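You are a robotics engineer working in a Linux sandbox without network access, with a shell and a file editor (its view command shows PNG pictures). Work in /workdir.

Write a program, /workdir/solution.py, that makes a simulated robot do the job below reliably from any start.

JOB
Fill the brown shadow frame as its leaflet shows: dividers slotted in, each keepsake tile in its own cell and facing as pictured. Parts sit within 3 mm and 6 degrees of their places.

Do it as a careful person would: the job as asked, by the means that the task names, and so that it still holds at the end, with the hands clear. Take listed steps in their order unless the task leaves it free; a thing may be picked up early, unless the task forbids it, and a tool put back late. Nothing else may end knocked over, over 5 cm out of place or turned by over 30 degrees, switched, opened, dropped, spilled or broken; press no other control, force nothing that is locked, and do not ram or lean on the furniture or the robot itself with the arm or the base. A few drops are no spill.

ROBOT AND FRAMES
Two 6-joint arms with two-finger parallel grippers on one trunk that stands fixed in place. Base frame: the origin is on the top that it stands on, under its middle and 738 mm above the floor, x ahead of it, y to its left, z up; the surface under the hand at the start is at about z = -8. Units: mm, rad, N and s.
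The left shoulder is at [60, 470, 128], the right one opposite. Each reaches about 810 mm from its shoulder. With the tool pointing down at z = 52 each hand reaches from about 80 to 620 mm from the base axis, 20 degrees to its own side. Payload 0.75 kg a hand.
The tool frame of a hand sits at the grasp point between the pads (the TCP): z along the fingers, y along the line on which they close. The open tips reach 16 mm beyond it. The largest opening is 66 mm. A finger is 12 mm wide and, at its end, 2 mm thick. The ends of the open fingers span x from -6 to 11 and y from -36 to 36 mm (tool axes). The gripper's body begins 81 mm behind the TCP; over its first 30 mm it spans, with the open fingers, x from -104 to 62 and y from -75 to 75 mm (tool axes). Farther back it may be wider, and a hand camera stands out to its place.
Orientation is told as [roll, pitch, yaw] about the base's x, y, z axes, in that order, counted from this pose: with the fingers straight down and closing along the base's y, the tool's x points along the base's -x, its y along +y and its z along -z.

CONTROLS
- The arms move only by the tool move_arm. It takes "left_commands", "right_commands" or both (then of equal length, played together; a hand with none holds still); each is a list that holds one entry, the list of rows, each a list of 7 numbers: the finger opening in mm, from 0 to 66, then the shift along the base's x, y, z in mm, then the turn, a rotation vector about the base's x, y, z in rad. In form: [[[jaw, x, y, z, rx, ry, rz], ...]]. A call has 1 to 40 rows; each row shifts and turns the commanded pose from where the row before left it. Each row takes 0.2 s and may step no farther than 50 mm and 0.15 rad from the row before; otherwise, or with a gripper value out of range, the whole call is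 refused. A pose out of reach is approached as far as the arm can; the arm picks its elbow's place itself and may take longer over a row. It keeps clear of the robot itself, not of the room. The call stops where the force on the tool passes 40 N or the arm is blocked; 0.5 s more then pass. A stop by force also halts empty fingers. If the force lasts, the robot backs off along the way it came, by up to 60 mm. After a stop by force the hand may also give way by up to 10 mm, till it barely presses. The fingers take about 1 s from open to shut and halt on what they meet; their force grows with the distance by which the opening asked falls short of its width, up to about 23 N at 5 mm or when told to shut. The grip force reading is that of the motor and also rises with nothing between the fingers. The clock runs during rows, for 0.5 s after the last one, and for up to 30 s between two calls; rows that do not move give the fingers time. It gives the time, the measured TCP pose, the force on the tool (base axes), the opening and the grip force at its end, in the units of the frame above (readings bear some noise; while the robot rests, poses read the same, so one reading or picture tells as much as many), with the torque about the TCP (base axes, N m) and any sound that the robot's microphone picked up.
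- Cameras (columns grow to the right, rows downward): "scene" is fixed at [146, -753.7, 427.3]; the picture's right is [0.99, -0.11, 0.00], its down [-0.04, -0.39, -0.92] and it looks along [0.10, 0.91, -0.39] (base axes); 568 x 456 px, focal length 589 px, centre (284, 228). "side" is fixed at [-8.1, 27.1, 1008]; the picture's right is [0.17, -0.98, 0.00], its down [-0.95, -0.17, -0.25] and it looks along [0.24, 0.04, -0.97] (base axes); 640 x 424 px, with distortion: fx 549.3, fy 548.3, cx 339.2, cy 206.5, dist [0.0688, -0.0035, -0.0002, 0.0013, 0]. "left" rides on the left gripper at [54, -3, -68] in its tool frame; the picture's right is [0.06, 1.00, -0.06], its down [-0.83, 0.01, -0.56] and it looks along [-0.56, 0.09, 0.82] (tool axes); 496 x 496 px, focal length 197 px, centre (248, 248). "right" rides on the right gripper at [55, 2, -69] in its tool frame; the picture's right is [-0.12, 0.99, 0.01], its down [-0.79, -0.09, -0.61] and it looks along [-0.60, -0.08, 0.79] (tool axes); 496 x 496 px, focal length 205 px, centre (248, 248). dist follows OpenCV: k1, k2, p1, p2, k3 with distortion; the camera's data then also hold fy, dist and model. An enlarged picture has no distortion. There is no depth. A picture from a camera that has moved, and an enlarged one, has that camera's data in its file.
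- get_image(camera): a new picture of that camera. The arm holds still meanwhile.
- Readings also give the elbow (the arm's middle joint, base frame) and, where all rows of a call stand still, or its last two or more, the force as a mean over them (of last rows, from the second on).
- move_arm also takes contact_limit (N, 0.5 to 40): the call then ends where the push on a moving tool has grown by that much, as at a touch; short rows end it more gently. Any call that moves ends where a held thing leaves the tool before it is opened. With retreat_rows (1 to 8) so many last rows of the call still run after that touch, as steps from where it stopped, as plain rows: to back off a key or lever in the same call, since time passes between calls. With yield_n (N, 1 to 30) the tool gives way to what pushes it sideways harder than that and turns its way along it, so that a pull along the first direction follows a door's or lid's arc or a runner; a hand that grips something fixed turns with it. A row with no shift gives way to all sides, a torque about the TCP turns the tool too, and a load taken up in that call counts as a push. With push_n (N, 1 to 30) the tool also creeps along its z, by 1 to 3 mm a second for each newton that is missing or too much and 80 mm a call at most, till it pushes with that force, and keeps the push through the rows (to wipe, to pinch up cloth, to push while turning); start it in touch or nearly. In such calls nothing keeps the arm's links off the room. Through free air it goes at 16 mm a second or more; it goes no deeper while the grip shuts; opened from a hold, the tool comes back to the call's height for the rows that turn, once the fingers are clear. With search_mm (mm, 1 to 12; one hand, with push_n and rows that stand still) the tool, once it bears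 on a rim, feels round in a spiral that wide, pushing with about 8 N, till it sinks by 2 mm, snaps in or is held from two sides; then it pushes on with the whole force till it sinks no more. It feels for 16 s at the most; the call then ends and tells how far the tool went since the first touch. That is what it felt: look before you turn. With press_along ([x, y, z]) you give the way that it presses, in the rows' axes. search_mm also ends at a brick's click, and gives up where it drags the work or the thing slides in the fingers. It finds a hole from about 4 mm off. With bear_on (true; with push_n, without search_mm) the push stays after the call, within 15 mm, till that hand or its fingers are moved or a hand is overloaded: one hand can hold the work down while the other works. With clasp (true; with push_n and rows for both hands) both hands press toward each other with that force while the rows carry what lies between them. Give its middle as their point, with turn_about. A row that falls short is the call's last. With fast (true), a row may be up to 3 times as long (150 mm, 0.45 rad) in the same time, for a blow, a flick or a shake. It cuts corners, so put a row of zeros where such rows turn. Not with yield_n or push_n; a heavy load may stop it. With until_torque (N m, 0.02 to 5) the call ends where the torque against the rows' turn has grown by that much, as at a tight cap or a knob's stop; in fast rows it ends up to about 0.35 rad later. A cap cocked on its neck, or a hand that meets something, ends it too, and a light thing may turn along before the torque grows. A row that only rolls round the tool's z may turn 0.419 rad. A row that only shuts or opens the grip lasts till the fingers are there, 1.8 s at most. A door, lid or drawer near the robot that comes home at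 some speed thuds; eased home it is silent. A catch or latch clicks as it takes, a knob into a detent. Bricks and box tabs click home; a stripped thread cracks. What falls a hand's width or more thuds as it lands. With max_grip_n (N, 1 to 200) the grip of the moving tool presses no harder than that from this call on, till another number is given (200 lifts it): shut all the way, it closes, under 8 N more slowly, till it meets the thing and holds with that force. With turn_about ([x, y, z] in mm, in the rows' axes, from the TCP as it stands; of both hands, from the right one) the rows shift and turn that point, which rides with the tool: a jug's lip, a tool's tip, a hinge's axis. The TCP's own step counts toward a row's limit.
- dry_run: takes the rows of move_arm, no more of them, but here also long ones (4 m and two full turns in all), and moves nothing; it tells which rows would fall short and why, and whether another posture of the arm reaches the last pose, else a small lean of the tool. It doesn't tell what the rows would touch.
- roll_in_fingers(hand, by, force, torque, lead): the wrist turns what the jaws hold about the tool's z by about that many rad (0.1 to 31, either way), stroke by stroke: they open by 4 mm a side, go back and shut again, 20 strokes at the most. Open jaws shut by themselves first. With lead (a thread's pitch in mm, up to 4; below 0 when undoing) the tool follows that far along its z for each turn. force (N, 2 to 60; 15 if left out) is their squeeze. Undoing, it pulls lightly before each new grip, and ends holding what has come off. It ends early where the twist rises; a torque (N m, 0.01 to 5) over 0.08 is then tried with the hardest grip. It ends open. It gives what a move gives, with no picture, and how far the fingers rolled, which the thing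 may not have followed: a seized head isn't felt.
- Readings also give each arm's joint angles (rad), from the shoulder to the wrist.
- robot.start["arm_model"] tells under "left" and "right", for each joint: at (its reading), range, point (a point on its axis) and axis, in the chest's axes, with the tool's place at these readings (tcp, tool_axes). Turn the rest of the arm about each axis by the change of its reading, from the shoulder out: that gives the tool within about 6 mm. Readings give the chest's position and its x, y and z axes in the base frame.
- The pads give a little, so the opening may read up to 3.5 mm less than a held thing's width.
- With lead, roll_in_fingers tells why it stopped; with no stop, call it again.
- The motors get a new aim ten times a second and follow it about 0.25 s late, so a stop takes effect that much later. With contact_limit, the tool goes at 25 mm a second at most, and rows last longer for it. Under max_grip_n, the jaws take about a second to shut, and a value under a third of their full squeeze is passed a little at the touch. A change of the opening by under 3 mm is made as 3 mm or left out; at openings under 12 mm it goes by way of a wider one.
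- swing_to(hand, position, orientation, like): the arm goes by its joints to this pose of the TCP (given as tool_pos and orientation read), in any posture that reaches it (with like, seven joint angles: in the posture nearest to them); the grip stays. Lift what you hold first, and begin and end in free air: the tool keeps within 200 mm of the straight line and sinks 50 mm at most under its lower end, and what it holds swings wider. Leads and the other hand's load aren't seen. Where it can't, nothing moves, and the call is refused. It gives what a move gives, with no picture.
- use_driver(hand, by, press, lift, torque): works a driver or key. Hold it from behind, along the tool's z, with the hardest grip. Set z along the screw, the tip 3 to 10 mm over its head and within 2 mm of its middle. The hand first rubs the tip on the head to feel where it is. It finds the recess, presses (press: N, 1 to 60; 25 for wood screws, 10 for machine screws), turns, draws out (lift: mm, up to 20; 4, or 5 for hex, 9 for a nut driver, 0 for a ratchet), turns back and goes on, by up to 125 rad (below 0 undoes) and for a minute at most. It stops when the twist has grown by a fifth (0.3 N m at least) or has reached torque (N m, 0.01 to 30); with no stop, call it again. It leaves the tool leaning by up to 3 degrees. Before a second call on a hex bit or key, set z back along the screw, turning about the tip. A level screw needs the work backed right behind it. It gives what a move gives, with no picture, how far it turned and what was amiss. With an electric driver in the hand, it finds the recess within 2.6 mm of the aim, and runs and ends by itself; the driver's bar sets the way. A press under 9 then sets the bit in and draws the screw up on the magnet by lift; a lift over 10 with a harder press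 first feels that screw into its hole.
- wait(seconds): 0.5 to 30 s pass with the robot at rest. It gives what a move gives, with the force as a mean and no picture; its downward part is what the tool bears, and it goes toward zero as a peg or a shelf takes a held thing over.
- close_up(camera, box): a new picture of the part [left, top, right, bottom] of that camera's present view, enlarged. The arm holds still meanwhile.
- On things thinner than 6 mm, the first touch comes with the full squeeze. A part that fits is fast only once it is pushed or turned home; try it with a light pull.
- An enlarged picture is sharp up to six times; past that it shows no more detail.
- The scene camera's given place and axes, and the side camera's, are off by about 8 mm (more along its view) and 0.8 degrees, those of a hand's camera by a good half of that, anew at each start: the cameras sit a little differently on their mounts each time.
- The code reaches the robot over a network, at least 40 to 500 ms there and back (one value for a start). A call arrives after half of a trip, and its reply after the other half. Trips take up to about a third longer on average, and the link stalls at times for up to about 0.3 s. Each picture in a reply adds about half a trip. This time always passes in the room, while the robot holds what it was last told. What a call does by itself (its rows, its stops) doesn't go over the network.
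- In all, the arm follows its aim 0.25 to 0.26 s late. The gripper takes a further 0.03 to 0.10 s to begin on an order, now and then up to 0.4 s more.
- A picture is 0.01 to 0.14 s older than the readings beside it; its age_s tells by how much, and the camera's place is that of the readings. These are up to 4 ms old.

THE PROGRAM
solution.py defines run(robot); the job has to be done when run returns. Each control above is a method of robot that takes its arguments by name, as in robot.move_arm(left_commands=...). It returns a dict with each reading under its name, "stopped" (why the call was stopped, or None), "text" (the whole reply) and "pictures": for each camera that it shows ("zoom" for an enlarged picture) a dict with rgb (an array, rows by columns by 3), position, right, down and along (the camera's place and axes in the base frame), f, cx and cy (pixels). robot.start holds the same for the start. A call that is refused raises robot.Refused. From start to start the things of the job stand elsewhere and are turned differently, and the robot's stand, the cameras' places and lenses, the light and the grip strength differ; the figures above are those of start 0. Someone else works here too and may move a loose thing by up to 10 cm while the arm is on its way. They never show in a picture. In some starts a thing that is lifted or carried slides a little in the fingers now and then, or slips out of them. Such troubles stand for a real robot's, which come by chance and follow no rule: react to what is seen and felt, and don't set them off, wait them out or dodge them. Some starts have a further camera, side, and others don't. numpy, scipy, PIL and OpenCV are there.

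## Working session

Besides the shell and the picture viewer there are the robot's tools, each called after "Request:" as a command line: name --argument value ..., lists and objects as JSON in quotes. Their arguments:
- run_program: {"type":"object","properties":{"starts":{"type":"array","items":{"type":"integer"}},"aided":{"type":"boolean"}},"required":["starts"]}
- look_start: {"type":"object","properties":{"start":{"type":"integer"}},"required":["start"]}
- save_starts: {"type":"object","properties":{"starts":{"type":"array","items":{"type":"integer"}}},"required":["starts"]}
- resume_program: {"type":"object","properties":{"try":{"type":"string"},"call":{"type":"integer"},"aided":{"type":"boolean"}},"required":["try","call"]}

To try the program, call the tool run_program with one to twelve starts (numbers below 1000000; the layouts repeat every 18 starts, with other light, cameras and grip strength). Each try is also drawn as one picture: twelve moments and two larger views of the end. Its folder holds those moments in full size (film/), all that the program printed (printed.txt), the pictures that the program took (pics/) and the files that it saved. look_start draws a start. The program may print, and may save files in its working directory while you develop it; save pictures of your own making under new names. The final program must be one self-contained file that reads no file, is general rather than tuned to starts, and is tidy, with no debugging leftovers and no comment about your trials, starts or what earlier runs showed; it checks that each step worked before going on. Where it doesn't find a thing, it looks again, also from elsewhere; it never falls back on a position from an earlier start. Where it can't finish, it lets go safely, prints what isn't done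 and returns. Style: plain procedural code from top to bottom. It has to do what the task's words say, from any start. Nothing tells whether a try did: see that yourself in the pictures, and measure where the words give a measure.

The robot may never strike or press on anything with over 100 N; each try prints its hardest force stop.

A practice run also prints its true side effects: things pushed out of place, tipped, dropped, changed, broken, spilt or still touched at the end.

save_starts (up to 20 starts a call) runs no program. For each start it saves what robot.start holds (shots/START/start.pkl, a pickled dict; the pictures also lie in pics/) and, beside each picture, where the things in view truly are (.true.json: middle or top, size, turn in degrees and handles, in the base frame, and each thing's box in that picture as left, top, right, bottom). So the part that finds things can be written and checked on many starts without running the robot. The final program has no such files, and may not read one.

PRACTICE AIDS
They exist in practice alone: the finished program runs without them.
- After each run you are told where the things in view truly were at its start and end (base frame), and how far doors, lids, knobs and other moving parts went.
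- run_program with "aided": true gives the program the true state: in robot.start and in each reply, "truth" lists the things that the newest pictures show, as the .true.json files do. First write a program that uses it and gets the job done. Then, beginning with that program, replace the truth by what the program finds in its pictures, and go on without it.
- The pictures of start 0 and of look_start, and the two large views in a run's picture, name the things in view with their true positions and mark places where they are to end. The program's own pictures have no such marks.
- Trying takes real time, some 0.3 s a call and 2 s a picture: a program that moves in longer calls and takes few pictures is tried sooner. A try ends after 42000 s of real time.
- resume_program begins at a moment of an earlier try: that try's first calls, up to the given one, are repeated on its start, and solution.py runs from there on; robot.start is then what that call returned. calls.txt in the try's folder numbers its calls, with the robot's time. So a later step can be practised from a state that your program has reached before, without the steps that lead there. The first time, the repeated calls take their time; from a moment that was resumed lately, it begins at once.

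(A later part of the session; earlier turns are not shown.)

Request:
run_program --starts '[82,92,72,73,75,76,79,81,83,85,87,88]'

```text
start 82: the program ran to its end; ended at 1040 s after 565 calls; force stops 0; side effects: none; picture: runs/048_start82/film.png
truly, at the start (base frame, mm): shadow frame middle [174.0, 26.0, 7.0], turned -85.0 degrees; long divider middle [8.0, 243.0, 12.0], turned -66.0 degrees; short divider middle [91.0, 274.0, 12.0], turned 113.0 degrees; long divider middle [30.0, 266.0, 12.0], turned -70.0 degrees; short divider middle [125.0, 289.0, 12.0], turned 113.0 degrees; toy truck tile middle [214.0, -189.0, 11.0], turned 4.0 degrees; thread spool tile middle [37.0, -251.0, 14.0], turned 124.0 degrees; heart tile middle [306.0, -373.0, 10.0], turned -101.0 degrees; star tile middle [290.0, -179.0, 10.0], turned -50.0 degrees; photo block tile middle [72.0, -167.0, 10.0], turned -136.0 degrees; frame leaflet middle [468.0, 1.0, 121.0], turned -75.0 degrees; divider stand middle [73.0, 267.0, 2.0], turned -67.0 degrees
truly, at the end (base frame, mm): shadow frame middle [172.0, 22.0, 7.0], turned -86.0 degrees; long divider middle [151.0, 21.0, 9.0], turned -86.0 degrees; short divider middle [174.0, -5.0, 9.0], turned -176.0 degrees; long divider middle [193.0, 24.0, 9.0], turned -86.0 degrees; short divider middle [170.0, 49.0, 9.0], turned -176.0 degrees; toy truck tile middle [172.0, 21.0, 16.0], turned -86.0 degrees; thread spool tile middle [210.0, 78.0, 18.0], turned -86.0 degrees; heart tile middle [217.0, -28.0, 15.0], turned -86.0 degrees; star tile middle [126.0, 72.0, 15.0], turned -86.0 degrees; photo block tile middle [134.0, -34.0, 15.0], turned -86.0 degrees; yellow album page middle [352.0, -530.0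, 14.0], turned -71.0 degrees; title cover middle [269.0, -560.0, 12.0], turned -71.0 degrees; pink album page middle [185.0, -589.0, 14.0], turned -71.0 degrees; divider stand middle [73.0, 267.0, 2.0], turned -67.0 degrees; page rest middle [292.0, -627.0, 3.0], turned -71.0 degrees; green album page middle [400.0, -664.0, 14.0], turned -71.0 degrees
The frame is filled as its leaflet shows.
r loL.? loL.? shL.? shL.? heR.? spR[STOP None ['right hand out of reach, app].v spL.? trR.? phR.? stR.?????????? pics 115 cpu 161

start 92: the program ran to its end; ended at 1498 s after 700 calls; force stops 0; side effects: none; picture: runs/048_start92/film.png
truly, at the start (base frame, mm): shadow frame middle [329.0, 18.0, 7.0], turned -87.0 degrees; long divider middle [143.0, 287.0, 13.0], turned -85.0 degrees; short divider middle [238.0, 283.0, 13.0], turned 115.0 degrees; long divider middle [203.0, 270.0, 13.0], turned -89.0 degrees; short divider middle [278.0, 288.0, 13.0], turned 97.0 degrees; toy truck tile middle [160.0, 17.0, 12.0], turned -121.0 degrees; thread spool tile middle [221.0, -190.0, 15.0], turned 18.0 degrees; heart tile middle [470.0, -302.0, 11.0], turned 97.0 degrees; star tile middle [359.0, -381.0, 11.0], turned 41.0 degrees; photo block tile middle [434.0, -169.0, 11.0], turned -161.0 degrees; divider stand middle [218.0, 281.0, 2.0], turned -83.0 degrees; frame leaflet middle [554.0, 118.0, 123.0], turned -76.0 degrees
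truly, at the end (base frame, mm): shadow frame middle [329.0, 17.0, 7.0], turned -86.0 degrees; long divider middle [306.0, 15.0, 10.0], turned -86.0 degrees; short divider middle [330.0, -12.0, 10.0], turned 4.0 degrees; long divider middle [351.0, 18.0, 10.0], turned -86.0 degrees; short divider middle [327.0, 45.0, 10.0], turned -176.0 degrees; toy truck tile middle [328.0, 16.0, 17.0], turned -86.0 degrees; thread spool tile middle [370.0, 77.0, 20.0], turned 94.0 degrees; heart tile middle [378.0, -37.0, 16.0], turned -86.0 degrees; star tile middle [279.0, 72.0, 16.0], turned -87.0 degrees; photo block tile middle [286.0, -45.0, 16.0], turned -86.0 degrees; pink album page middle [287.0, -511.0, 14.0], turned -104.0 degrees; divider stand middle [211.0, 283.0, 2.0], turned -83.0 degrees; title cover middle [375.0, -534.0, 13.0], turned -104.0 degrees; yellow album page middle [463.0, -556.0, 14.0], turned -104.0 degrees; page rest middle [356.0, -607.0, 2.0], turned -104.0 degrees; back cover middle [250.0, -657.0, 30.0], turned -104.0 degrees
The frame is filled as its leaflet shows.
r loL.? stLr loL.~? shLr shL.? shLvr shR.? heR.....? spRv spL.? trL.~? phR.? stR.?????????? pics 129 cpu 220

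start 72: the program ran to its end; ended at 1323 s after 586 calls; force stops 0; side effects: none; picture: runs/048_start72/film.png
truly, at the start (base frame, mm): shadow frame middle [232.0, -112.0, 6.0], turned 130.0 degrees; long divider middle [255.0, 340.0, 11.0], turned -110.0 degrees; short divider middle [314.0, 314.0, 11.0], turned 73.0 degrees; long divider middle [295.0, 317.0, 11.0], turned -114.0 degrees; short divider middle [353.0, 302.0, 11.0], turned 73.0 degrees; toy truck tile middle [160.0, 180.0, 10.0], turned 142.0 degrees; thread spool tile middle [314.0, 130.0, 13.0], turned 77.0 degrees; heart tile middle [429.0, -220.0, 9.0], turned -64.0 degrees; star tile middle [345.0, 40.0, 9.0], turned 77.0 degrees; photo block tile middle [304.0, -237.0, 9.0], turned 66.0 degrees; divider stand middle [295.0, 320.0, 0.0], turned -107.0 degrees; frame leaflet middle [553.0, 166.0, 120.0], turned -75.0 degrees; yellow album page middle [441.0, -435.0, 11.0], turned -75.0 degrees; title cover middle [355.0, -459.0, 10.0], turned -75.0 degrees
truly, at the end (base frame, mm): shadow frame middle [231.0, -112.0, 6.0], turned 129.0 degrees; long divider middle [249.0, -97.0, 8.0], turned -51.0 degrees; short divider middle [234.0, 336.0, 11.0], turned 68.0 degrees; long divider middle [215.0, 341.0, 2.0], turned -112.0 degrees; short divider middle [274.0, 322.0, 11.0], turned 68.0 degrees; toy truck tile middle [160.0, 180.0, 10.0], turned 142.0 degrees; thread spool tile middle [314.0, 130.0, 13.0], turned 77.0 degrees; heart tile middle [429.0, -220.0, 9.0], turned -64.0 degrees; star tile middle [345.0, 40.0, 9.0], turned 77.0 degrees; photo block tile middle [304.0, -237.0, 9.0], turned 66.0 degrees; divider stand middle [217.0, 344.0, 0.0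], turned -112.0 degrees; title cover middle [355.0, -459.0, 10.0], turned -75.0 degrees; pink album page middle [269.0, -482.0, 11.0], turned -75.0 degrees; yellow album page middle [441.0, -435.0, 11.0], turned -75.0 degrees; page rest middle [373.0, -526.0, 0.0], turned -75.0 degrees; frame leaflet middle [553.0, 166.0, 120.0], turned -75.0 degrees
Not in the frame: long divider, short divider, short divider, spool tile, heart tile, truck tile, star tile, photo tile.
r loL.? loLr loL[STOP stopped in row 7 (left hand): the h]vr loL[STOP stopped in row 7 (left hand): the h]vr loL[STOP stopped in row 7 (left hand): the h]vr loL[STOP stopped in row 7 (left hand): the h]vr loL[STOP stopped in row 7 (left hand): the h]vr loL[STOP stopped in row 6 (left hand): the h]vr loL[STOP stopped in row 7 (left hand): the h]vr loL[STOP stopped in row 7 (left hand): the h]vr loL[STOP stopped in row 7 (left hand): the h]vr loL[STOP stopped in row 8 (left hand): the h]vr loL[STOP stopped in row 8 (left hand): the h]vr loL[STOP stopped in row 7 (left hand): the h]vr loL[STOP st pics 103 cpu 412

start 73: the program ran to its end; ended at 1080 s after 558 calls; force stops 0; side effects: none; picture: runs/048_start73/film.png
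truly, at the start (base frame, mm): shadow frame middle [194.0, 36.0, 14.0], turned 14.0 degrees; long divider middle [177.0, 243.0, 19.0], turned -57.0 degrees; short divider middle [250.0, 290.0, 20.0], turned 123.0 degrees; long divider middle [213.0, 266.0, 19.0], turned -57.0 degrees; short divider middle [286.0, 313.0, 20.0], turned 136.0 degrees; toy truck tile middle [322.0, -186.0, 18.0], turned 9.0 degrees; thread spool tile middle [354.0, -294.0, 21.0], turned 73.0 degrees; heart tile middle [247.0, -330.0, 17.0], turned -117.0 degrees; star tile middle [411.0, -23.0, 17.0], turned -47.0 degrees; photo block tile middle [504.0, -176.0, 17.0], turned -15.0 degrees; frame leaflet middle [547.0, 76.0, 123.0], turned -77.0 degrees; divider stand middle [231.0, 278.0, 8.0], turned -57.0 degrees
truly, at the end (base frame, mm): shadow frame middle [193.0, 33.0, 14.0], turned 14.0 degrees; long divider middle [186.0, 56.0, 16.0], turned 14.0 degrees; short divider middle [222.0, 40.0, 16.0], turned 104.0 degrees; long divider middle [198.0, 9.0, 16.0], turned 14.0 degrees; short divider middle [163.0, 25.0, 16.0], turned 104.0 degrees; toy truck tile middle [192.0, 33.0, 24.0], turned 14.0 degrees; thread spool tile middle [121.0, 65.0, 27.0], turned -166.0 degrees; heart tile middle [241.0, 96.0, 23.0], turned 14.0 degrees; star tile middle [144.0, -30.0, 23.0], turned 14.0 degrees; photo block tile middle [263.0, 1.0, 23.0], turned 15.0 degrees; divider stand middle [229.0, 276.0, 8.0], turned -57.0 degrees; pink album page middle [375.0, -518.0, 18.0], turned -94.0 degrees; title cover middle [472.0, -525.0, 16.0], turned -94.0 degrees; page rest middle [466.0, -604.0, 7.0], turned -94.0 degrees; back cover middle [365.0, -676.0, 34.0], turned -94.0 degrees;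 yellow album page middle [568.0, -531.0, 18.0], turned -94.0 degrees
The frame is filled as its leaflet shows.
r loL.? loL.~? shL.? shL.~? heR.? spR.? trR.? phR.? stR.?????????? pics 109 cpu 154

start 75: the program ran to its end; ended at 1140 s after 579 calls; force stops 0; side effects: none; picture: runs/048_start75/film.png
truly, at the start (base frame, mm): shadow frame middle [309.0, 76.0, 4.0], turned -54.0 degrees; long divider middle [244.0, 339.0, 10.0], turned -57.0 degrees; short divider middle [316.0, 360.0, 10.0], turned 105.0 degrees; long divider middle [290.0, 372.0, 10.0], turned -76.0 degrees; short divider middle [353.0, 370.0, 10.0], turned 105.0 degrees; toy truck tile middle [216.0, -164.0, 9.0], turned 166.0 degrees; thread spool tile middle [361.0, -100.0, 11.0], turned -84.0 degrees; heart tile middle [333.0, -279.0, 8.0], turned 106.0 degrees; star tile middle [297.0, -147.0, 8.0], turned 3.0 degrees; photo block tile middle [398.0, -198.0, 8.0], turned -162.0 degrees; divider stand middle [298.0, 355.0, -1.0], turned -75.0 degrees; frame leaflet middle [580.0, 140.0, 120.0], turned -86.0 degrees
truly, at the end (base frame, mm): shadow frame middle [310.0, 72.0, 4.0], turned -53.0 degrees; long divider middle [293.0, 59.0, 7.0], turned -53.0 degrees; short divider middle [294.0, 93.0, 7.0], turned -143.0 degrees; long divider middle [328.0, 84.0, 7.0], turned -53.0 degrees; short divider middle [327.0, 50.0, 7.0], turned -143.0 degrees; toy truck tile middle [311.0, 72.0, 13.0], turned -53.0 degrees; thread spool tile middle [311.0, 141.0, 16.0], turned -53.0 degrees; heart tile middle [377.0, 55.0, 12.0], turned -53.0 degrees; star tile middle [243.0, 89.0, 12.0], turned -53.0 degrees; photo block tile middle [309.0, 3.0, 12.0],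 turned -53.0 degrees; title cover middle [339.0, -432.0, 10.0], turned -91.0 degrees; pink album page middle [252.0, -431.0, 11.0], turned -91.0 degrees; divider stand middle [293.0, 355.0, -1.0], turned -75.0 degrees; yellow album page middle [425.0, -433.0, 11.0], turned -91.0 degrees; page rest middle [338.0, -508.0, 0.0], turned -91.0 degrees; back cover middle [251.0, -584.0, 27.0], turned -91.0 degrees
The frame is filled as its leaflet shows.
r loL.? loL.? shL...? shL..? heRv heL.? spRv spL.? trR.~? phR.? stR.?????????? pics 120 cpu 155

start 76: the program ran to its end; ended at 1255 s after 592 calls; force stops 0; side effects: none; picture: runs/048_start76/film.png
truly, at the start (base frame, mm): shadow frame middle [246.0, 50.0, 14.0], turned 10.0 degrees; long divider middle [121.0, 327.0, 1.0], turned -116.0 degrees; short divider middle [232.0, 268.0, 20.0], turned 62.0 degrees; long divider middle [173.0, 304.0, 20.0], turned -114.0 degrees; short divider middle [269.0, 248.0, 20.0], turned 62.0 degrees; toy truck tile middle [323.0, -209.0, 19.0], turned 23.0 degrees; thread spool tile middle [226.0, -309.0, 22.0], turned 119.0 degrees; heart tile middle [211.0, -207.0, 18.0], turned 151.0 degrees; star tile middle [313.0, -71.0, 18.0], turned -83.0 degrees; photo block tile middle [351.0, -367.0, 18.0], turned 76.0 degrees; frame leaflet middle [534.0, 16.0, 123.0], turned -78.0 degrees; divider stand middle [213.0, 278.0, 8.0], turned -118.0 degrees
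truly, at the end (base frame, mm): shadow frame middle [243.0, 52.0, 14.0], turned 11.0 degrees; long divider middle [239.0, 76.0, 17.0], turned -170.0 degrees; short divider middle [273.0, 57.0, 17.0], turned 101.0 degrees; long divider middle [247.0, 28.0, 17.0], turned 11.0 degrees; short divider middle [213.0, 46.0, 17.0], turned 101.0 degrees; toy truck tile middle [243.0, 53.0, 24.0], turned 10.0 degrees; thread spool tile middle [175.0, 89.0, 27.0], turned -169.0 degrees; heart tile middle [294.0, 110.0, 23.0], turned 10.0 degrees; star tile middle [192.0, -7.0, 23.0], turned 10.0 degrees; photo block tile middle [311.0, 16.0, 23.0], turned 10.0 degrees; pink album page middle [277.0, -488.0, 19.0], turned -94.0 degrees; divider stand middle [212.0, 279.0, 8.0], turned -118.0 degrees; title cover middle [373.0, -494.0, 18.0], turned -94.0 degrees; yellow album page middle [470.0, -499.0, 19.0], turned -94.0 degrees; page rest middle [369.0, -564.0, 8.0], turned -94.0 degrees; back cover middle [268.0, -629.0, 35.0], turned -94.0 degrees
The frame is filled as its leaflet shows.
r loL.? loL[STOP stopped in row 7 (left hand): the h]vr loL.? shL.? shL.? heRv heL.? spR.? trR.? phR.? stR.?????????? pics 118 cpu 177

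start 79: the program ran to its end; ended at 1297 s after 657 calls; force stops 0; side effects: none; picture: runs/048_start79/film.png
truly, at the start (base frame, mm): shadow frame middle [245.0, 93.0, 9.0], turned -65.0 degrees; long divider middle [2.0, 263.0, 15.0], turned -95.0 degrees; short divider middle [69.0, 246.0, 15.0], turned 85.0 degrees; long divider middle [28.0, 250.0, 15.0], turned -95.0 degrees; short divider middle [110.0, 243.0, 15.0], turned 85.0 degrees; toy truck tile middle [505.0, -214.0, 14.0], turned 122.0 degrees; thread spool tile middle [252.0, -227.0, 16.0], turned 179.0 degrees; heart tile middle [311.0, -111.0, 13.0], turned 39.0 degrees; star tile middle [225.0, -152.0, 13.0], turned -140.0 degrees; photo block tile middle [122.0, 6.0, 13.0], turned 39.0 degrees; frame leaflet middle [459.0, 221.0, 126.0], turned -68.0 degrees; yellow album page middle [443.0, -375.0, 13.0], turned -72.0 degrees; title cover middle [362.0, -401.0, 12.0], turned -72.0 degrees; divider stand middle [48.0, 248.0, 3.0], turned -95.0 degrees; pink album page middle [281.0, -427.0, 13.0], turned -72.0 degrees; page rest middle [385.0, -472.0, 3.0], turned -72.0 degrees
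truly, at the end (base frame, mm): shadow frame middle [242.0, 95.0, 9.0], turned -64.0 degrees; long divider middle [221.0, 85.0, 12.0], turned -64.0 degrees; short divider middle [255.0, 69.0, 12.0], turned -154.0 degrees; long divider middle [263.0, 105.0, 12.0], turned -64.0 degrees; short divider middle [229.0, 121.0, 12.0], turned -154.0 degrees; toy truck tile middle [242.0, 95.0, 19.0], turned -64.0 degrees; thread spool tile middle [258.0, 169.0, 21.0], turned 116.0 degrees; heart tile middle [309.0, 63.0, 18.0], turned -64.0 degrees; star tile middle [175.0, 127.0, 18.0], turned -64.0 degrees; photo block tile middle [227.0, 22.0, 18.0], turned -64.0 degrees; pink album page middle [281.0, -427.0, 13.0], turned -72.0 degrees; title cover middle [362.0, -401.0, 12.0], turned -72.0 degrees; frame leaflet middle [459.0, 221.0, 126.0], turned -68.0 degrees; yellow album page middle [443.0, -375.0, 13.0], turned -72.0 degrees; page rest middle [385.0, -472.0, 3.0], turned -72.0 degrees; back cover middle [327.0, -569.0, 29.0], turned -72.0 degrees
The frame is filled as its leaflet shows.
r loLr loL.? stLr loL...~? shL.? shL.~? heR.? spRv spL.? trR.? phR.? stR.?????????? pics 125 cpu 195

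start 81: the program ran to its end; ended at 1194 s after 605 calls; force stops 0; side effects: none; picture: runs/048_start81/film.png
truly, at the start (base frame, mm): shadow frame middle [217.0, 81.0, 11.0], turned -86.0 degrees; long divider middle [172.0, 261.0, 16.0], turned -76.0 degrees; short divider middle [244.0, 279.0, 16.0], turned 104.0 degrees; long divider middle [192.0, 265.0, 16.0], turned -77.0 degrees; short divider middle [280.0, 288.0, 16.0], turned 104.0 degrees; toy truck tile middle [369.0, -119.0, 15.0], turned 70.0 degrees; thread spool tile middle [100.0, -49.0, 18.0], turned 0.0 degrees; heart tile middle [388.0, -245.0, 14.0], turned -5.0 degrees; star tile middle [256.0, -189.0, 14.0], turned 161.0 degrees; photo block tile middle [318.0, -397.0, 14.0], turned 6.0 degrees; frame leaflet middle [520.0, 153.0, 124.0], turned -90.0 degrees; divider stand middle [226.0, 274.0, 6.0], turned -76.0 degrees
truly, at the end (base frame, mm): shadow frame middle [216.0, 81.0, 11.0], turned -90.0 degrees; long divider middle [195.0, 80.0, 13.0], turned -90.0 degrees; short divider middle [216.0, 107.0, 13.0], turned -180.0 degrees; long divider middle [237.0, 81.0, 13.0], turned -90.0 degrees; short divider middle [216.0, 54.0, 13.0], turned -180.0 degrees; toy truck tile middle [216.0, 80.0, 20.0], turned -90.0 degrees; thread spool tile middle [258.0, 134.0, 22.0], turned -91.0 degrees; heart tile middle [259.0, 27.0, 19.0], turned -90.0 degrees; star tile middle [174.0, 134.0, 19.0], turned -89.0 degrees; photo block tile middle [174.0, 27.0, 19.0], turned -90.0 degrees; divider stand middle [222.0, 274.0, 6.0], turned -75.0 degrees; title cover middle [358.0, -554.0, 15.0], turned -80.0 degrees; pink album page middle [262.0, -572.0, 16.0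], turned -80.0 degrees; yellow album page middle [453.0, -537.0, 16.0], turned -80.0 degrees; frame leaflet middle [520.0, 153.0, 124.0], turned -90.0 degrees; page rest middle [371.0, -625.0, 6.0], turned -80.0 degrees
The frame is filled as its leaflet shows.
r loL.? loLr loLvr loR.? shL.? shL...? heR.~? spL.? trRv trL.? phR.? stR.?????????? pics 125 cpu 205

start 83: the program ran to its end; ended at 1128 s after 596 calls; force stops 0; side effects: none; picture: runs/048_start83/film.png
truly, at the start (base frame, mm): shadow frame middle [281.0, 55.0, 5.0], turned 84.0 degrees; long divider middle [239.0, 337.0, 11.0], turned -117.0 degrees; short divider middle [329.0, 302.0, 11.0], turned -133.0 degrees; long divider middle [277.0, 318.0, 11.0], turned -117.0 degrees; short divider middle [367.0, 283.0, 11.0], turned -131.0 degrees; toy truck tile middle [212.0, -218.0, 10.0], turned -86.0 degrees; thread spool tile middle [335.0, -334.0, 13.0], turned -58.0 degrees; heart tile middle [355.0, -160.0, 9.0], turned 152.0 degrees; star tile middle [293.0, -263.0, 9.0], turned 162.0 degrees; photo block tile middle [83.0, -66.0, 9.0], turned 169.0 degrees; frame leaflet middle [544.0, 112.0, 116.0], turned -87.0 degrees; divider stand middle [310.0, 312.0, 0.0], turned -117.0 degrees
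truly, at the end (base frame, mm): shadow frame middle [278.0, 55.0, 5.0], turned 84.0 degrees; long divider middle [302.0, 53.0, 8.0], turned -96.0 degrees; short divider middle [275.0, 25.0, 8.0], turned 174.0 degrees; long divider middle [254.0, 58.0, 8.0], turned -96.0 degrees; short divider middle [281.0, 85.0, 8.0], turned 173.0 degrees; toy truck tile middle [277.0, 55.0, 15.0], turned 83.0 degrees; thread spool tile middle [223.0, 1.0, 18.0], turned -96.0 degrees; heart tile middle [237.0, 121.0, 14.0], turned 84.0 degrees; star tile middle [318.0, -11.0, 14.0], turned 84.0 degrees; photo block tile middle [332.0, 109.0, 14.0], turned 83.0 degrees; divider stand middle [311.0, 312.0, 0.0], turned -117.0 degrees; pink album page middle [238.0, -503.0, 11.0], turned -101.0 degrees; title cover middle [333.0, -523.0, 9.0], turned -101.0 degrees; yellow album page middle [429.0, -542.0, 11.0], turned -101.0 degrees; page rest middle [320.0, -592.0, 0.0], turned -101.0 degrees; back cover middle [210.0, -642.0, 27.0], turned -101.0 degrees
The frame is filled as its leaflet shows.
r loL.? loL..? shL...? shL.~? heRv heL.? spR.? trRv trL.? phL.? stR.?????????? pics 120 cpu 161

start 85: the program ran to its end; ended at 1229 s after 644 calls; force stops 0; side effects: none; picture: runs/048_start85/film.png
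truly, at the start (base frame, mm): shadow frame middle [328.0, 3.0, 13.0], turned -84.0 degrees; long divider middle [192.0, 247.0, 18.0], turned -54.0 degrees; short divider middle [248.0, 295.0, 18.0], turned -58.0 degrees; long divider middle [220.0, 269.0, 18.0], turned -54.0 degrees; short divider middle [269.0, 308.0, 18.0], turned 125.0 degrees; toy truck tile middle [373.0, -226.0, 17.0], turned 67.0 degrees; thread spool tile middle [137.0, -175.0, 20.0], turned 97.0 degrees; heart tile middle [486.0, -289.0, 16.0], turned 136.0 degrees; star tile middle [149.0, -55.0, 16.0], turned 94.0 degrees; photo block tile middle [282.0, -379.0, 16.0], turned -94.0 degrees; frame leaflet middle [519.0, 87.0, 128.0], turned -84.0 degrees; divider stand middle [220.0, 274.0, 7.0], turned -55.0 degrees
truly, at the end (base frame, mm): shadow frame middle [321.0, 1.0, 13.0], turned -83.0 degrees; long divider middle [342.0, 4.0, 15.0], turned -83.0 degrees; short divider middle [317.0, 29.0, 15.0], turned 7.0 degrees; long divider middle [298.0, -1.0, 15.0], turned -83.0 degrees; short divider middle [324.0, -27.0, 15.0], turned -173.0 degrees; toy truck tile middle [320.0, 1.0, 22.0], turned -83.0 degrees; thread spool tile middle [359.0, 64.0, 25.0], turned 97.0 degrees; heart tile middle [373.0, -49.0, 21.0], turned -83.0 degrees; star tile middle [269.0, 52.0, 21.0], turned -83.0 degrees; photo block tile middle [282.0, -61.0, 21.0], turned -83.0 degrees; pink album page middle [326.0, -504.0, 17.0], turned -108.0 degrees; divider stand middle [219.0, 273.0, 7.0], turned -55.0 degrees; title cover middle [413.0, -533.0, 16.0], turned -108.0 degrees; page rest middle [388.0, -607.0, 7.0], turned -108.0 degrees; back cover middle [277.0, -652.0, 33.0], turned -108.0 degrees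; yellow album page middle [500.0, -562.0, 17.0], turned -108.0 degrees
The frame is filled as its leaflet shows.
r loL.? loL..~? shL.~? shL....? heR.? spR spR.~? trR[STOP stopped in row 6 (right hand): the ]v trRv trL.? phR.? stL.?????????? pics 131 cpu 179

start 87: the program ran to its end; ended at 1578 s after 787 calls; force stops 0; side effects: none; picture: runs/048_start87/film.png
truly, at the start (base frame, mm): shadow frame middle [214.0, 82.0, 5.0], turned -174.0 degrees; long divider middle [163.0, 283.0, 11.0], turned -52.0 degrees; short divider middle [215.0, 324.0, 11.0], turned 126.0 degrees; long divider middle [195.0, 307.0, 11.0], turned -52.0 degrees; short divider middle [254.0, 360.0, 11.0], turned 144.0 degrees; toy truck tile middle [205.0, -72.0, 10.0], turned -20.0 degrees; thread spool tile middle [289.0, -132.0, 12.0], turned 3.0 degrees; heart tile middle [53.0, -170.0, 9.0], turned -102.0 degrees; star tile middle [361.0, -49.0, 9.0], turned 144.0 degrees; photo block tile middle [375.0, -163.0, 9.0], turned 0.0 degrees; yellow album page middle [400.0, -402.0, 11.0], turned -49.0 degrees; title cover middle [325.0, -467.0, 10.0], turned -49.0 degrees; page rest middle [372.0, -521.0, 0.0], turned -49.0 degrees; green album page middle [494.0, -512.0, 11.0], turned -49.0 degrees; teal album page middle [419.0, -576.0, 11.0], turned -49.0 degrees; pink album page middle [250.0, -531.0, 11.0], turned -49.0 degrees
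truly, at the end (base frame, mm): shadow frame middle [212.0, 85.0, 5.0], turned -175.0 degrees; long divider middle [213.0, 63.0, 8.0], turned 5.0 degrees; short divider middle [183.0, 83.0, 8.0], turned 95.0 degrees; long divider middle [209.0, 107.0, 8.0], turned 5.0 degrees; short divider middle [239.0, 88.0, 8.0], turned 95.0 degrees; toy truck tile middle [211.0, 84.0, 15.0], turned -175.0 degrees; thread spool tile middle [271.0, 46.0, 17.0], turned 5.0 degrees; heart tile middle [159.0, 35.0, 14.0], turned -175.0 degrees; star tile middle [264.0, 134.0, 14.0], turned -175.0 degrees; photo block tile middle [151.0, 124.0, 14.0], turned -175.0 degrees; title cover middle [325.0, -467.0, 10.0], turned -49.0 degrees; yellow album page middle [400.0, -402.0, 11.0], turned -49.0 degrees; divider stand middle [195.0, 319.0, 0.0], turned -56.0 degrees; pink album page middle [250.0, -531.0, 11.0], turned -49.0 degrees; page rest middle [372.0, -521.0, 0.0], turned -49.0 degrees; teal album page middle [419.0, -576.0, 11.0], turned -49.0 degrees
The frame is filled as its leaflet shows.
r loL.? loL.? shLr shL[STOP stopped in row 4 (left hand): the h]vr shL[STOP stopped in row 8 (left hand): the h]vr shL.? shLvr shLvr shLvr shLvr shLvr shR.? heR.? spR.? trL.? phRv phL.? stL.?????????? pics 152 cpu 320

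start 88: the program ran to its end; ended at 1291 s after 634 calls; force stops 0; side effects: none; picture: runs/048_start88/film.png
truly, at the start (base frame, mm): shadow frame middle [254.0, 66.0, 8.0], turned -78.0 degrees; long divider middle [-5.0, 265.0, 13.0], turned -106.0 degrees; short divider middle [56.0, 254.0, 13.0], turned 73.0 degrees; long divider middle [31.0, 254.0, 13.0], turned -106.0 degrees; short divider middle [92.0, 243.0, 13.0], turned 56.0 degrees; toy truck tile middle [280.0, -265.0, 12.0], turned -28.0 degrees; thread spool tile middle [274.0, -138.0, 14.0], turned 2.0 degrees; heart tile middle [165.0, -274.0, 11.0], turned 147.0 degrees; star tile middle [138.0, -39.0, 11.0], turned 148.0 degrees; photo block tile middle [9.0, -90.0, 11.0], turned 40.0 degrees; frame leaflet middle [407.0, 196.0, 120.0], turned -75.0 degrees; divider stand middle [38.0, 260.0, 3.0], turned -107.0 degrees
truly, at the end (base frame, mm): shadow frame middle [249.0, 61.0, 8.0], turned -78.0 degrees; long divider middle [270.0, 65.0, 10.0], turned -78.0 degrees; short divider middle [255.0, 34.0, 10.0], turned -168.0 degrees; long divider middle [229.0, 56.0, 10.0], turned -78.0 degrees; short divider middle [243.0, 86.0, 10.0], turned -168.0 degrees; toy truck tile middle [249.0, 60.0, 17.0], turned -78.0 degrees; thread spool tile middle [278.0, 121.0, 19.0], turned -78.0 degrees; heart tile middle [302.0, 18.0, 16.0], turned -78.0 degrees; star tile middle [197.0, 104.0, 16.0], turned -78.0 degrees; photo block tile middle [219.0, -1.0, 16.0], turned -78.0 degrees; title cover middle [343.0, -442.0, 12.0], turned -81.0 degrees; pink album page middle [259.0, -455.0, 13.0], turned -81.0 degrees; frame leaflet middle [407.0, 196.0, 120.0],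 turned -75.0 degrees; yellow album page middle [428.0, -429.0, 13.0], turned -81.0 degrees; page rest middle [355.0, -520.0, 3.0], turned -81.0 degrees; back cover middle [282.0, -611.0, 29.0], turned -81.0 degrees
The frame is filled as its leaflet shows.
r loL.? loL.? shL...? shL..? heR..~? spRv spL.? trR...? phRv phR.? stL.?????????? pics 123 cpu 174
```

```bash
cd /workdir && cat src/60_moves.py src/70_grips.py
```

```text
# ---------------------------------------------------------------- moving clear of things

STANDS = np.array([(0, 0, 10, 55), (0, 0, 60, 42)] + [(-10 - 0.42 * h, 0, 100 + h, 24 + 0.2 * h) for h in range(0, 420, 30)]
                  + [(60, y, z, r) for y in (-470, 470) for z, r in ((30, 100), (120, 83))])


def clearance(world, tool):
    """How far the hand, as a set of balls, stays from the robot's own stands and from the leaflet."""
    points = apply(tool, HAND[:, :3])
    gaps = (norm(points[:, None] - STANDS[:, :3], axis=2) - STANDS[:, 3]).min(1)
    if world.get("leaflet"):
        local = apply(inv(world["leaflet"]["pose"] @ SHEET), points)
        outside = np.c_[np.abs(local[:, :2]) - SHEET_HALF - 12, local[:, 2]]
        gaps = np.minimum(gaps, norm(np.maximum(outside, 0), axis=1))
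    return (gaps - HAND[:, 3]).min()


def raised(arm, tool, height):
    """The pose at that height or above, moved out from the shoulder or in toward it as far as the arm needs."""
    outward = unit((tool[:3, 3] - arm["points"][1]) * (1, 1, 0))
    for out in (0, 20, -20, 40, -40, 60, 90, 120):
        goal = shift(*(out * outward + (0, 0, max(0, height - tool[2, 3])))) @ tool
        if joints_for(arm, goal) is not None:
            return goal
    return tool


def gap_between(some, others):
    return (norm(some[:, None, :3] - others[:, :3], axis=2) - some[:, 3:] - others[:, 3]).min()


def arm_room(world, arm, q):
    """What is left of the margins round an arm: to the stands, the leaflet, the wall and the other arm."""
    gap = gap_between(balls(arm, q), balls(arm["other"], arm["other"]["q"]))
    return min(clearance(world, forward(arm, q + arm["offset"])[0]), elbow_room(arm, q) + 12, gap - world["gap"])


def route_room(world, arm, route):
    joints = [arm["q"]] + [joints_for(arm, goal) for goal in route]
    if any(q is None for q in joints):
        return -np.inf
    return min(arm_room(world, arm, q) for a, b in zip(joints, joints[1:]) for q in line_of_joints(arm, a, b, 25))


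def travel(world, arm, goal):
    """Rise above the things on the table, go across, by a detour if need be, and come down to the goal."""
    now, height = tool_pose(arm), world["table"] + 105
    up = [raised(arm, now, height)] if now[2, 3] < height - 10 else []
    down = [raised(arm, goal, height)] if goal[2, 3] < height - 10 else []
    detours = [[pointing_down(x, y * arm["side"], z, 0)] for x, y, z in ((210, 170, height), (230, 200, 250))]
    for detour in [[]] + detours:
        route = up + detour + down + [goal]
        if route_room(world, arm, route) > min(3, arm_room(world, arm, arm["q"]) - 3):
            return all(glide(arm, stop) for stop in route)
    log("no route", arm["name"], now[:3, 3], goal[:3, 3])  # DEV
    return False


def park(world, arm):
    goal = pointing_down(300, 370 * arm["side"], 275, 0)
    return norm(difference(goal, tool_pose(arm))[:3]) < 30 or travel(world, arm, goal)


def visit(world, points, offset, margin=12, arms=None, alone=True):
    """Bring a camera as near as may be to an offset from these points, and take their picture. None if no hand can."""
    target, steps = points.mean(0), (0, -40, 40, -85, 85, -135, 135, -200, 200)
    options = [(arm, target + offset + step) for arm in arms or world["arms"].values() for step in grid(steps, steps, (0, 70))]
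    options.sort(key=lambda option: norm(option[1] - target - offset) + 0.2 * norm(option[1] - option[0]["command"][:3, 3]))
    goals = ((arm, facing(arm, eye, target, 0, np.ptp(points[:, 0]) / 2)) for arm, eye in options if eye[1] * arm["side"] > -70)
    goals = ((arm, goal) for arm, goal in goals if clearance(world, goal) > 15 and joints_for(arm, goal) is not None)
    for arm, goal in itertools.islice(goals, 20):
        if (not alone or park(world, arm["other"])) and travel(world, arm, goal):
            return look(arm, points, margin)
    return None
# ---------------------------------------------------------------- choosing a grip

GRIP_DEPTH, HOVER = 13.0, 32.0
QUARTER = np.pi / 2
STAR_POINTS = QUARTER + np.arange(5) * 0.4 * np.pi
# Where each part can be pinched: x, y, the direction in which the fingers close, the width there, and a cost.
PINCHES = {"long": [(x, 0, QUARTER, 3, abs(x) / 25) for x in (0, -15, 15, -40, 40)],
           "short": [(x, 0, QUARTER, 3, abs(x) / 20) for x in (0, -7, 7, -42, 42)],
           "spool": [(0, 0, angle, 22, abs(np.sin(2 * angle)) / 3) for angle in np.arange(4) * np.pi / 4],
           "heart": [(0, 5.8, 0, 30.7, 0), (0, 0.5, QUARTER, 26, 1.5)],
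           "star": [(2.6 * np.cos(angle), 2.6 * np.sin(angle) - 1.45, angle, 28, 0) for angle in STAR_POINTS],
           "photo": [(0, 0, 0, 33.7, 0), (0, 0, QUARTER, 25.7, 0)],
           "truck": [(-1, 0, QUARTER, 17.3, 0)]}


def pinch_pose(place, closing, tilt):
    """The tool pose with the fingertips at a place, leaning about the level line along which they close."""
    return shift(*place) @ spin(0, 0, closing - QUARTER) @ spin(0, tilt, 0) @ pose(DOWN, 0) @ shift(-PAD_X, 0, -TIP_Z)


def hand_room(things, tool, opening, closing=True):
    """How far the fingers, with the room that they close on, and the rest of the hand stay from the edges of these things."""
    edges = np.vstack([apply(inv(tool) @ placement(thing), part["edges"][:, :3]) for thing in things for part in thing["shape"]])
    x, y, back = edges[:, 0] - PAD_X, np.abs(edges[:, 1]) - opening / 2, TIP_Z - edges[:, 2]
    gaps = [x - 5 - 0.195 * back, -x - 5 - 0.365 * back, y - 1.7 - 0.44 * back, 2 - 3 * back] + [0.1 * back - y] * (not closing)
    return np.max(gaps, axis=0).min(), (norm(edges[::4, None] - HAND[4:, :3], axis=2) - HAND[4:, 3]).min()


def pose_cost(world, arm, part, tool, opening):
    """How awkward it is to grip or let go of a part with the tool there; infinite where that can't be done."""
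    above = shift(0, 0, HOVER) @ tool
    room = min(clearance(world, tool), clearance(world, above))
    q = joints_for(arm, tool) if room > 6 else None
    if q is None or any(joints_for(arm, off) is None for off in (shift(0, 0, 8) @ above, tool @ shift(0, 0, -HOVER - 12))):
        return np.inf
    fingers, body = hand_room(others_of(world, part), tool, opening)
    body = min(body, (apply(tool, HAND[2:, :3])[:, 2] - HAND[2:, 3]).min() - world["table"])
    tight = [(5 - fingers) / 2, (12 - body) / 4, (25 - room) / 12, (0.9 - q[2]) / 0.2, (0.8 - q[4]) / 0.3, (abs(q[5]) - 1.8) / 0.7]
    return np.sum(np.maximum(tight, 0) ** 2) + 0.1 * abs(q[5]) if body > 3 else np.inf


def staleness(world, tool):
    """A cost for tool poses like those that have been tried in vain for this step."""
    return sum(1.5 * np.exp(-norm(difference(tool, tried) / np.repeat((40, 3), 3))) for tried in world["tried"])


def underside(part):
    """The plane that a flat or leaning divider rests on, as a pose in its own frame."""
    roll, half = np.arctan2(-part["pose"][2, 1], part["pose"][2, 2]), DIVIDER_HEIGHT * part["scale"] / 2
    return shift(0, 0, half) @ spin(roll, 0, 0) @ shift(0, 0, -half * abs(np.cos(roll)) - 1.5)


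def pinches_of(part):
    """Tool poses on a part, each with the width that it pinches and a cost. A flat divider is pinched by its edges."""
    scale, kind = part["scale"], part["kind"]
    level, spots = shift(0, 0, TILE_HEIGHTS.get(kind, DIVIDER_HEIGHT) * scale - GRIP_DEPTH), PINCHES[kind]
    if is_flat(part):
        level, width = underside(part) @ shift(0, 0, -2), np.abs(part["pose"][2, 1:3]) @ (DIVIDER_HEIGHT, 3)
        spots = [(end * x, 0, QUARTER, width, abs(HALF_LENGTH[kind] - 17 - x) / 20)
                 for end in (-1, 1) for x in np.arange(HALF_LENGTH[kind] - 7, 20, -7)]
    return [(level @ pinch_pose((x * scale, y * scale, 0), closing + flip, tilt), width * scale, cost + 4 * abs(tilt))
            for (x, y, closing, width, cost), flip, tilt in itertools.product(spots, (0, np.pi), (0, -0.25, 0.25, -0.5, 0.5))]


def grip_options(world, part, arms=None):
    """The ways in which the arms can grip a part, the easiest first."""
    options = []
    for arm, (grip, width, cost) in itertools.product(arms or world["arms"].values(), pinches_of(part)):
        tool, opening = part["pose"] @ grip, width + (10 if part["kind"] in HALF_LENGTH else 16)
        cost += pose_cost(world, arm, part, tool, opening) + staleness(world, tool)
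        if np.isfinite(cost):
            options.append(dict(arm=arm, part=part, grip=grip, width=width, opening=opening, edgewise=is_flat(part), cost=cost))
    return sorted(options, key=lambda option: option["cost"])


def best_move(world, options, places):
    """Of these grips and these places for the part, the pair that suits best, or None."""
    best, least = None, np.inf
    for option, place in itertools.product(sorted(options, key=lambda option: option["cost"]), places):
        if option["cost"] < least:
            arm, tool = option["arm"], place @ option["grip"]
            cost = option["cost"] + pose_cost(world, arm, option["part"], tool, option["width"])
            if cost < least and joints_for(arm, shift(0, 0, RIM + HOVER) @ tool) is not None:
                best, least = dict(option, place=place, cost=cost), cost
    return best


def room_at(things, points):
    """How far points on the table lie from these things."""
    bare = np.ones((900, 1200), np.uint8)
    for thing in things:
        cv2.fillConvexPoly(bare, cv2.convexHull((corners(thing)[:, 1::-1] + (600, 200)).astype(np.int32)), 0)
    return sample(cv2.distanceTransform(bare, cv2.DIST_L2, 3), np.array(points)[..., 1::-1] + (600, 200))


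def free_places(world, part):
    """Upright poses for a part on the bare table, those nearest to the middle of both arms' reach first."""
    spine = np.outer(np.linspace(-1, 1, 9), (HALF_LENGTH.get(part["kind"], 8), 0, 0))
    places = [shift(x, y, world["table"]) @ spin(0, 0, yaw)
              for x, y, yaw in grid(range(130, 400, 30), range(-240, 241, 30), QUARTER * np.arange(4))]
    rooms = room_at(others_of(world, part) + [world["leaflet"]], [apply(place, spine) for place in places]).min(1)
    places = [place for place, room in zip(places, rooms) if room > 42]
    return sorted(places, key=lambda place: norm((place[:2, 3] - (220, 0)) * (0.5, 1)))


def hands_gap(arm, tool, other_tool):
    return gap_between(balls(arm, joints_for(arm, tool)), balls(arm["other"], joints_for(arm["other"], other_tool)))


def plan_taking(world, giving, seats):
    """Where, over bare table if may be, and how the other hand can take a flat divider over so as to reach a seat. Or None."""
    giver, part, taker = giving["arm"], giving["part"], giving["arm"]["other"]
    spots = grid((220, 170, 280, 340), (0, -70, 70))
    order = np.argsort(-np.minimum(room_at(others_of(world, part) + [world["leaflet"]], spots[None])[0], 50), kind="stable")
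    for (x, y), turn in itertools.product(spots[order], (0, np.pi)):
        meeting = shift(x, y, world["table"] + 130) @ spin(-taker["side"] * np.pi / 4, 0, 0) @ spin(0, 0, turn)
        if pose_cost(world, giver, part, meeting @ giving["grip"], 0) < 4:
            options = [option for option in grip_options(world, dict(part, pose=meeting), [taker])
                       if hands_gap(giver, meeting @ giving["grip"], meeting @ option["grip"]) > 12]
            taking = best_move(world, [dict(option, part=part, meeting=meeting) for option in options], seats)
            if taking:
                return taking
    return None


def slotted_ends(world, part):
    """Those ends of an upright divider that run through a slot of the stand: a pose with x pointing out, and how far out."""
    ends = []
    for turn in (np.eye(4), HALF_TURN):
        end = part["pose"] @ turn @ shift(HALF_LENGTH[part["kind"]] * part["scale"], 0, 0)
        local = inv(placement(world["stand"])) @ end
        x, y = local[:2, 3]
        at_blocks = y + np.tan(yaw_of(local)) * (np.copysign(SLOT_X, x) - x)
        if abs(at_blocks % SLOT_PITCH - SLOT_PITCH / 2) < 4.5 and abs(x) > SLOT_X:
            ends.append((end, abs(x)))
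    return ends


def is_jammed(world, part):
    """Whether a divider runs askew through a slot of the stand, or has been seen to lift the stand."""
    if part["kind"] not in HALF_LENGTH or is_flat(part) or not lies_over(middle_of(part), world["stand"], 0):
        return False
    askew = 0.075 < abs(np.sin(yaw_of(part["pose"]) - yaw_of(world["stand"]["pose"]))) < 0.15
    return (askew and any(reach > SLOT_X + 5 for _, reach in slotted_ends(world, part))) or any(
        same_place(part, other) for other in world["stuck"])


def straddle(anchor, pusher, flip, tilt):
    """The tool pose with a fingertip at each of two points."""
    y = flip * unit(pusher - anchor)
    x = unit(np.cross(y, (0, 0, -1)))
    return pose(np.c_[x, y, np.cross(x, y)], (anchor + pusher) / 2) @ spin(0, tilt, 0) @ shift(-PAD_X, 0, -TIP_Z)


def plan_strokes(world, part):
    """Ways for one fingertip to brace on a block of the stand while the other pushes a jammed divider's end into the slot."""
    plans, neighbours = [], [thing for thing in others_of(world, part) if thing is not world["stand"]]
    for arm, (end, reach), side, flip in itertools.product(world["arms"].values(), slotted_ends(world, part), (-1, 1), (-1, 1)):
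        brace = max((SLOT_X - 10 - reach) * part["scale"], -55)
        anchor = apply(end, (brace, 9.3 * side, 1))
        pushers = apply(end, np.linspace((8, 0, 9), (brace + 15, 0, 10.5), max(2, int(-brace / 5))))
        steps = [(straddle(anchor, pusher, flip, -0.085 - 0.215 * flip * side), norm(pusher - anchor)) for pusher in pushers]
        cost = sum(pose_cost(world, arm, part, tool, -OPEN) + max(0, 6 - hand_room(neighbours, tool, span, False)[0]) ** 2
                   for tool, span in (steps[0], steps[-1])) + staleness(world, steps[0][0])
        if np.isfinite(cost):
            steps = [(inv(part["pose"]) @ tool, span) for tool, span in steps]
            plans.append(dict(arm=arm, part=part, grip=steps[0][0], opening=steps[0][1], edgewise=False, cost=cost,
                              steps=steps, anchor=apply(inv(part["pose"]), anchor)))
    return plans
```

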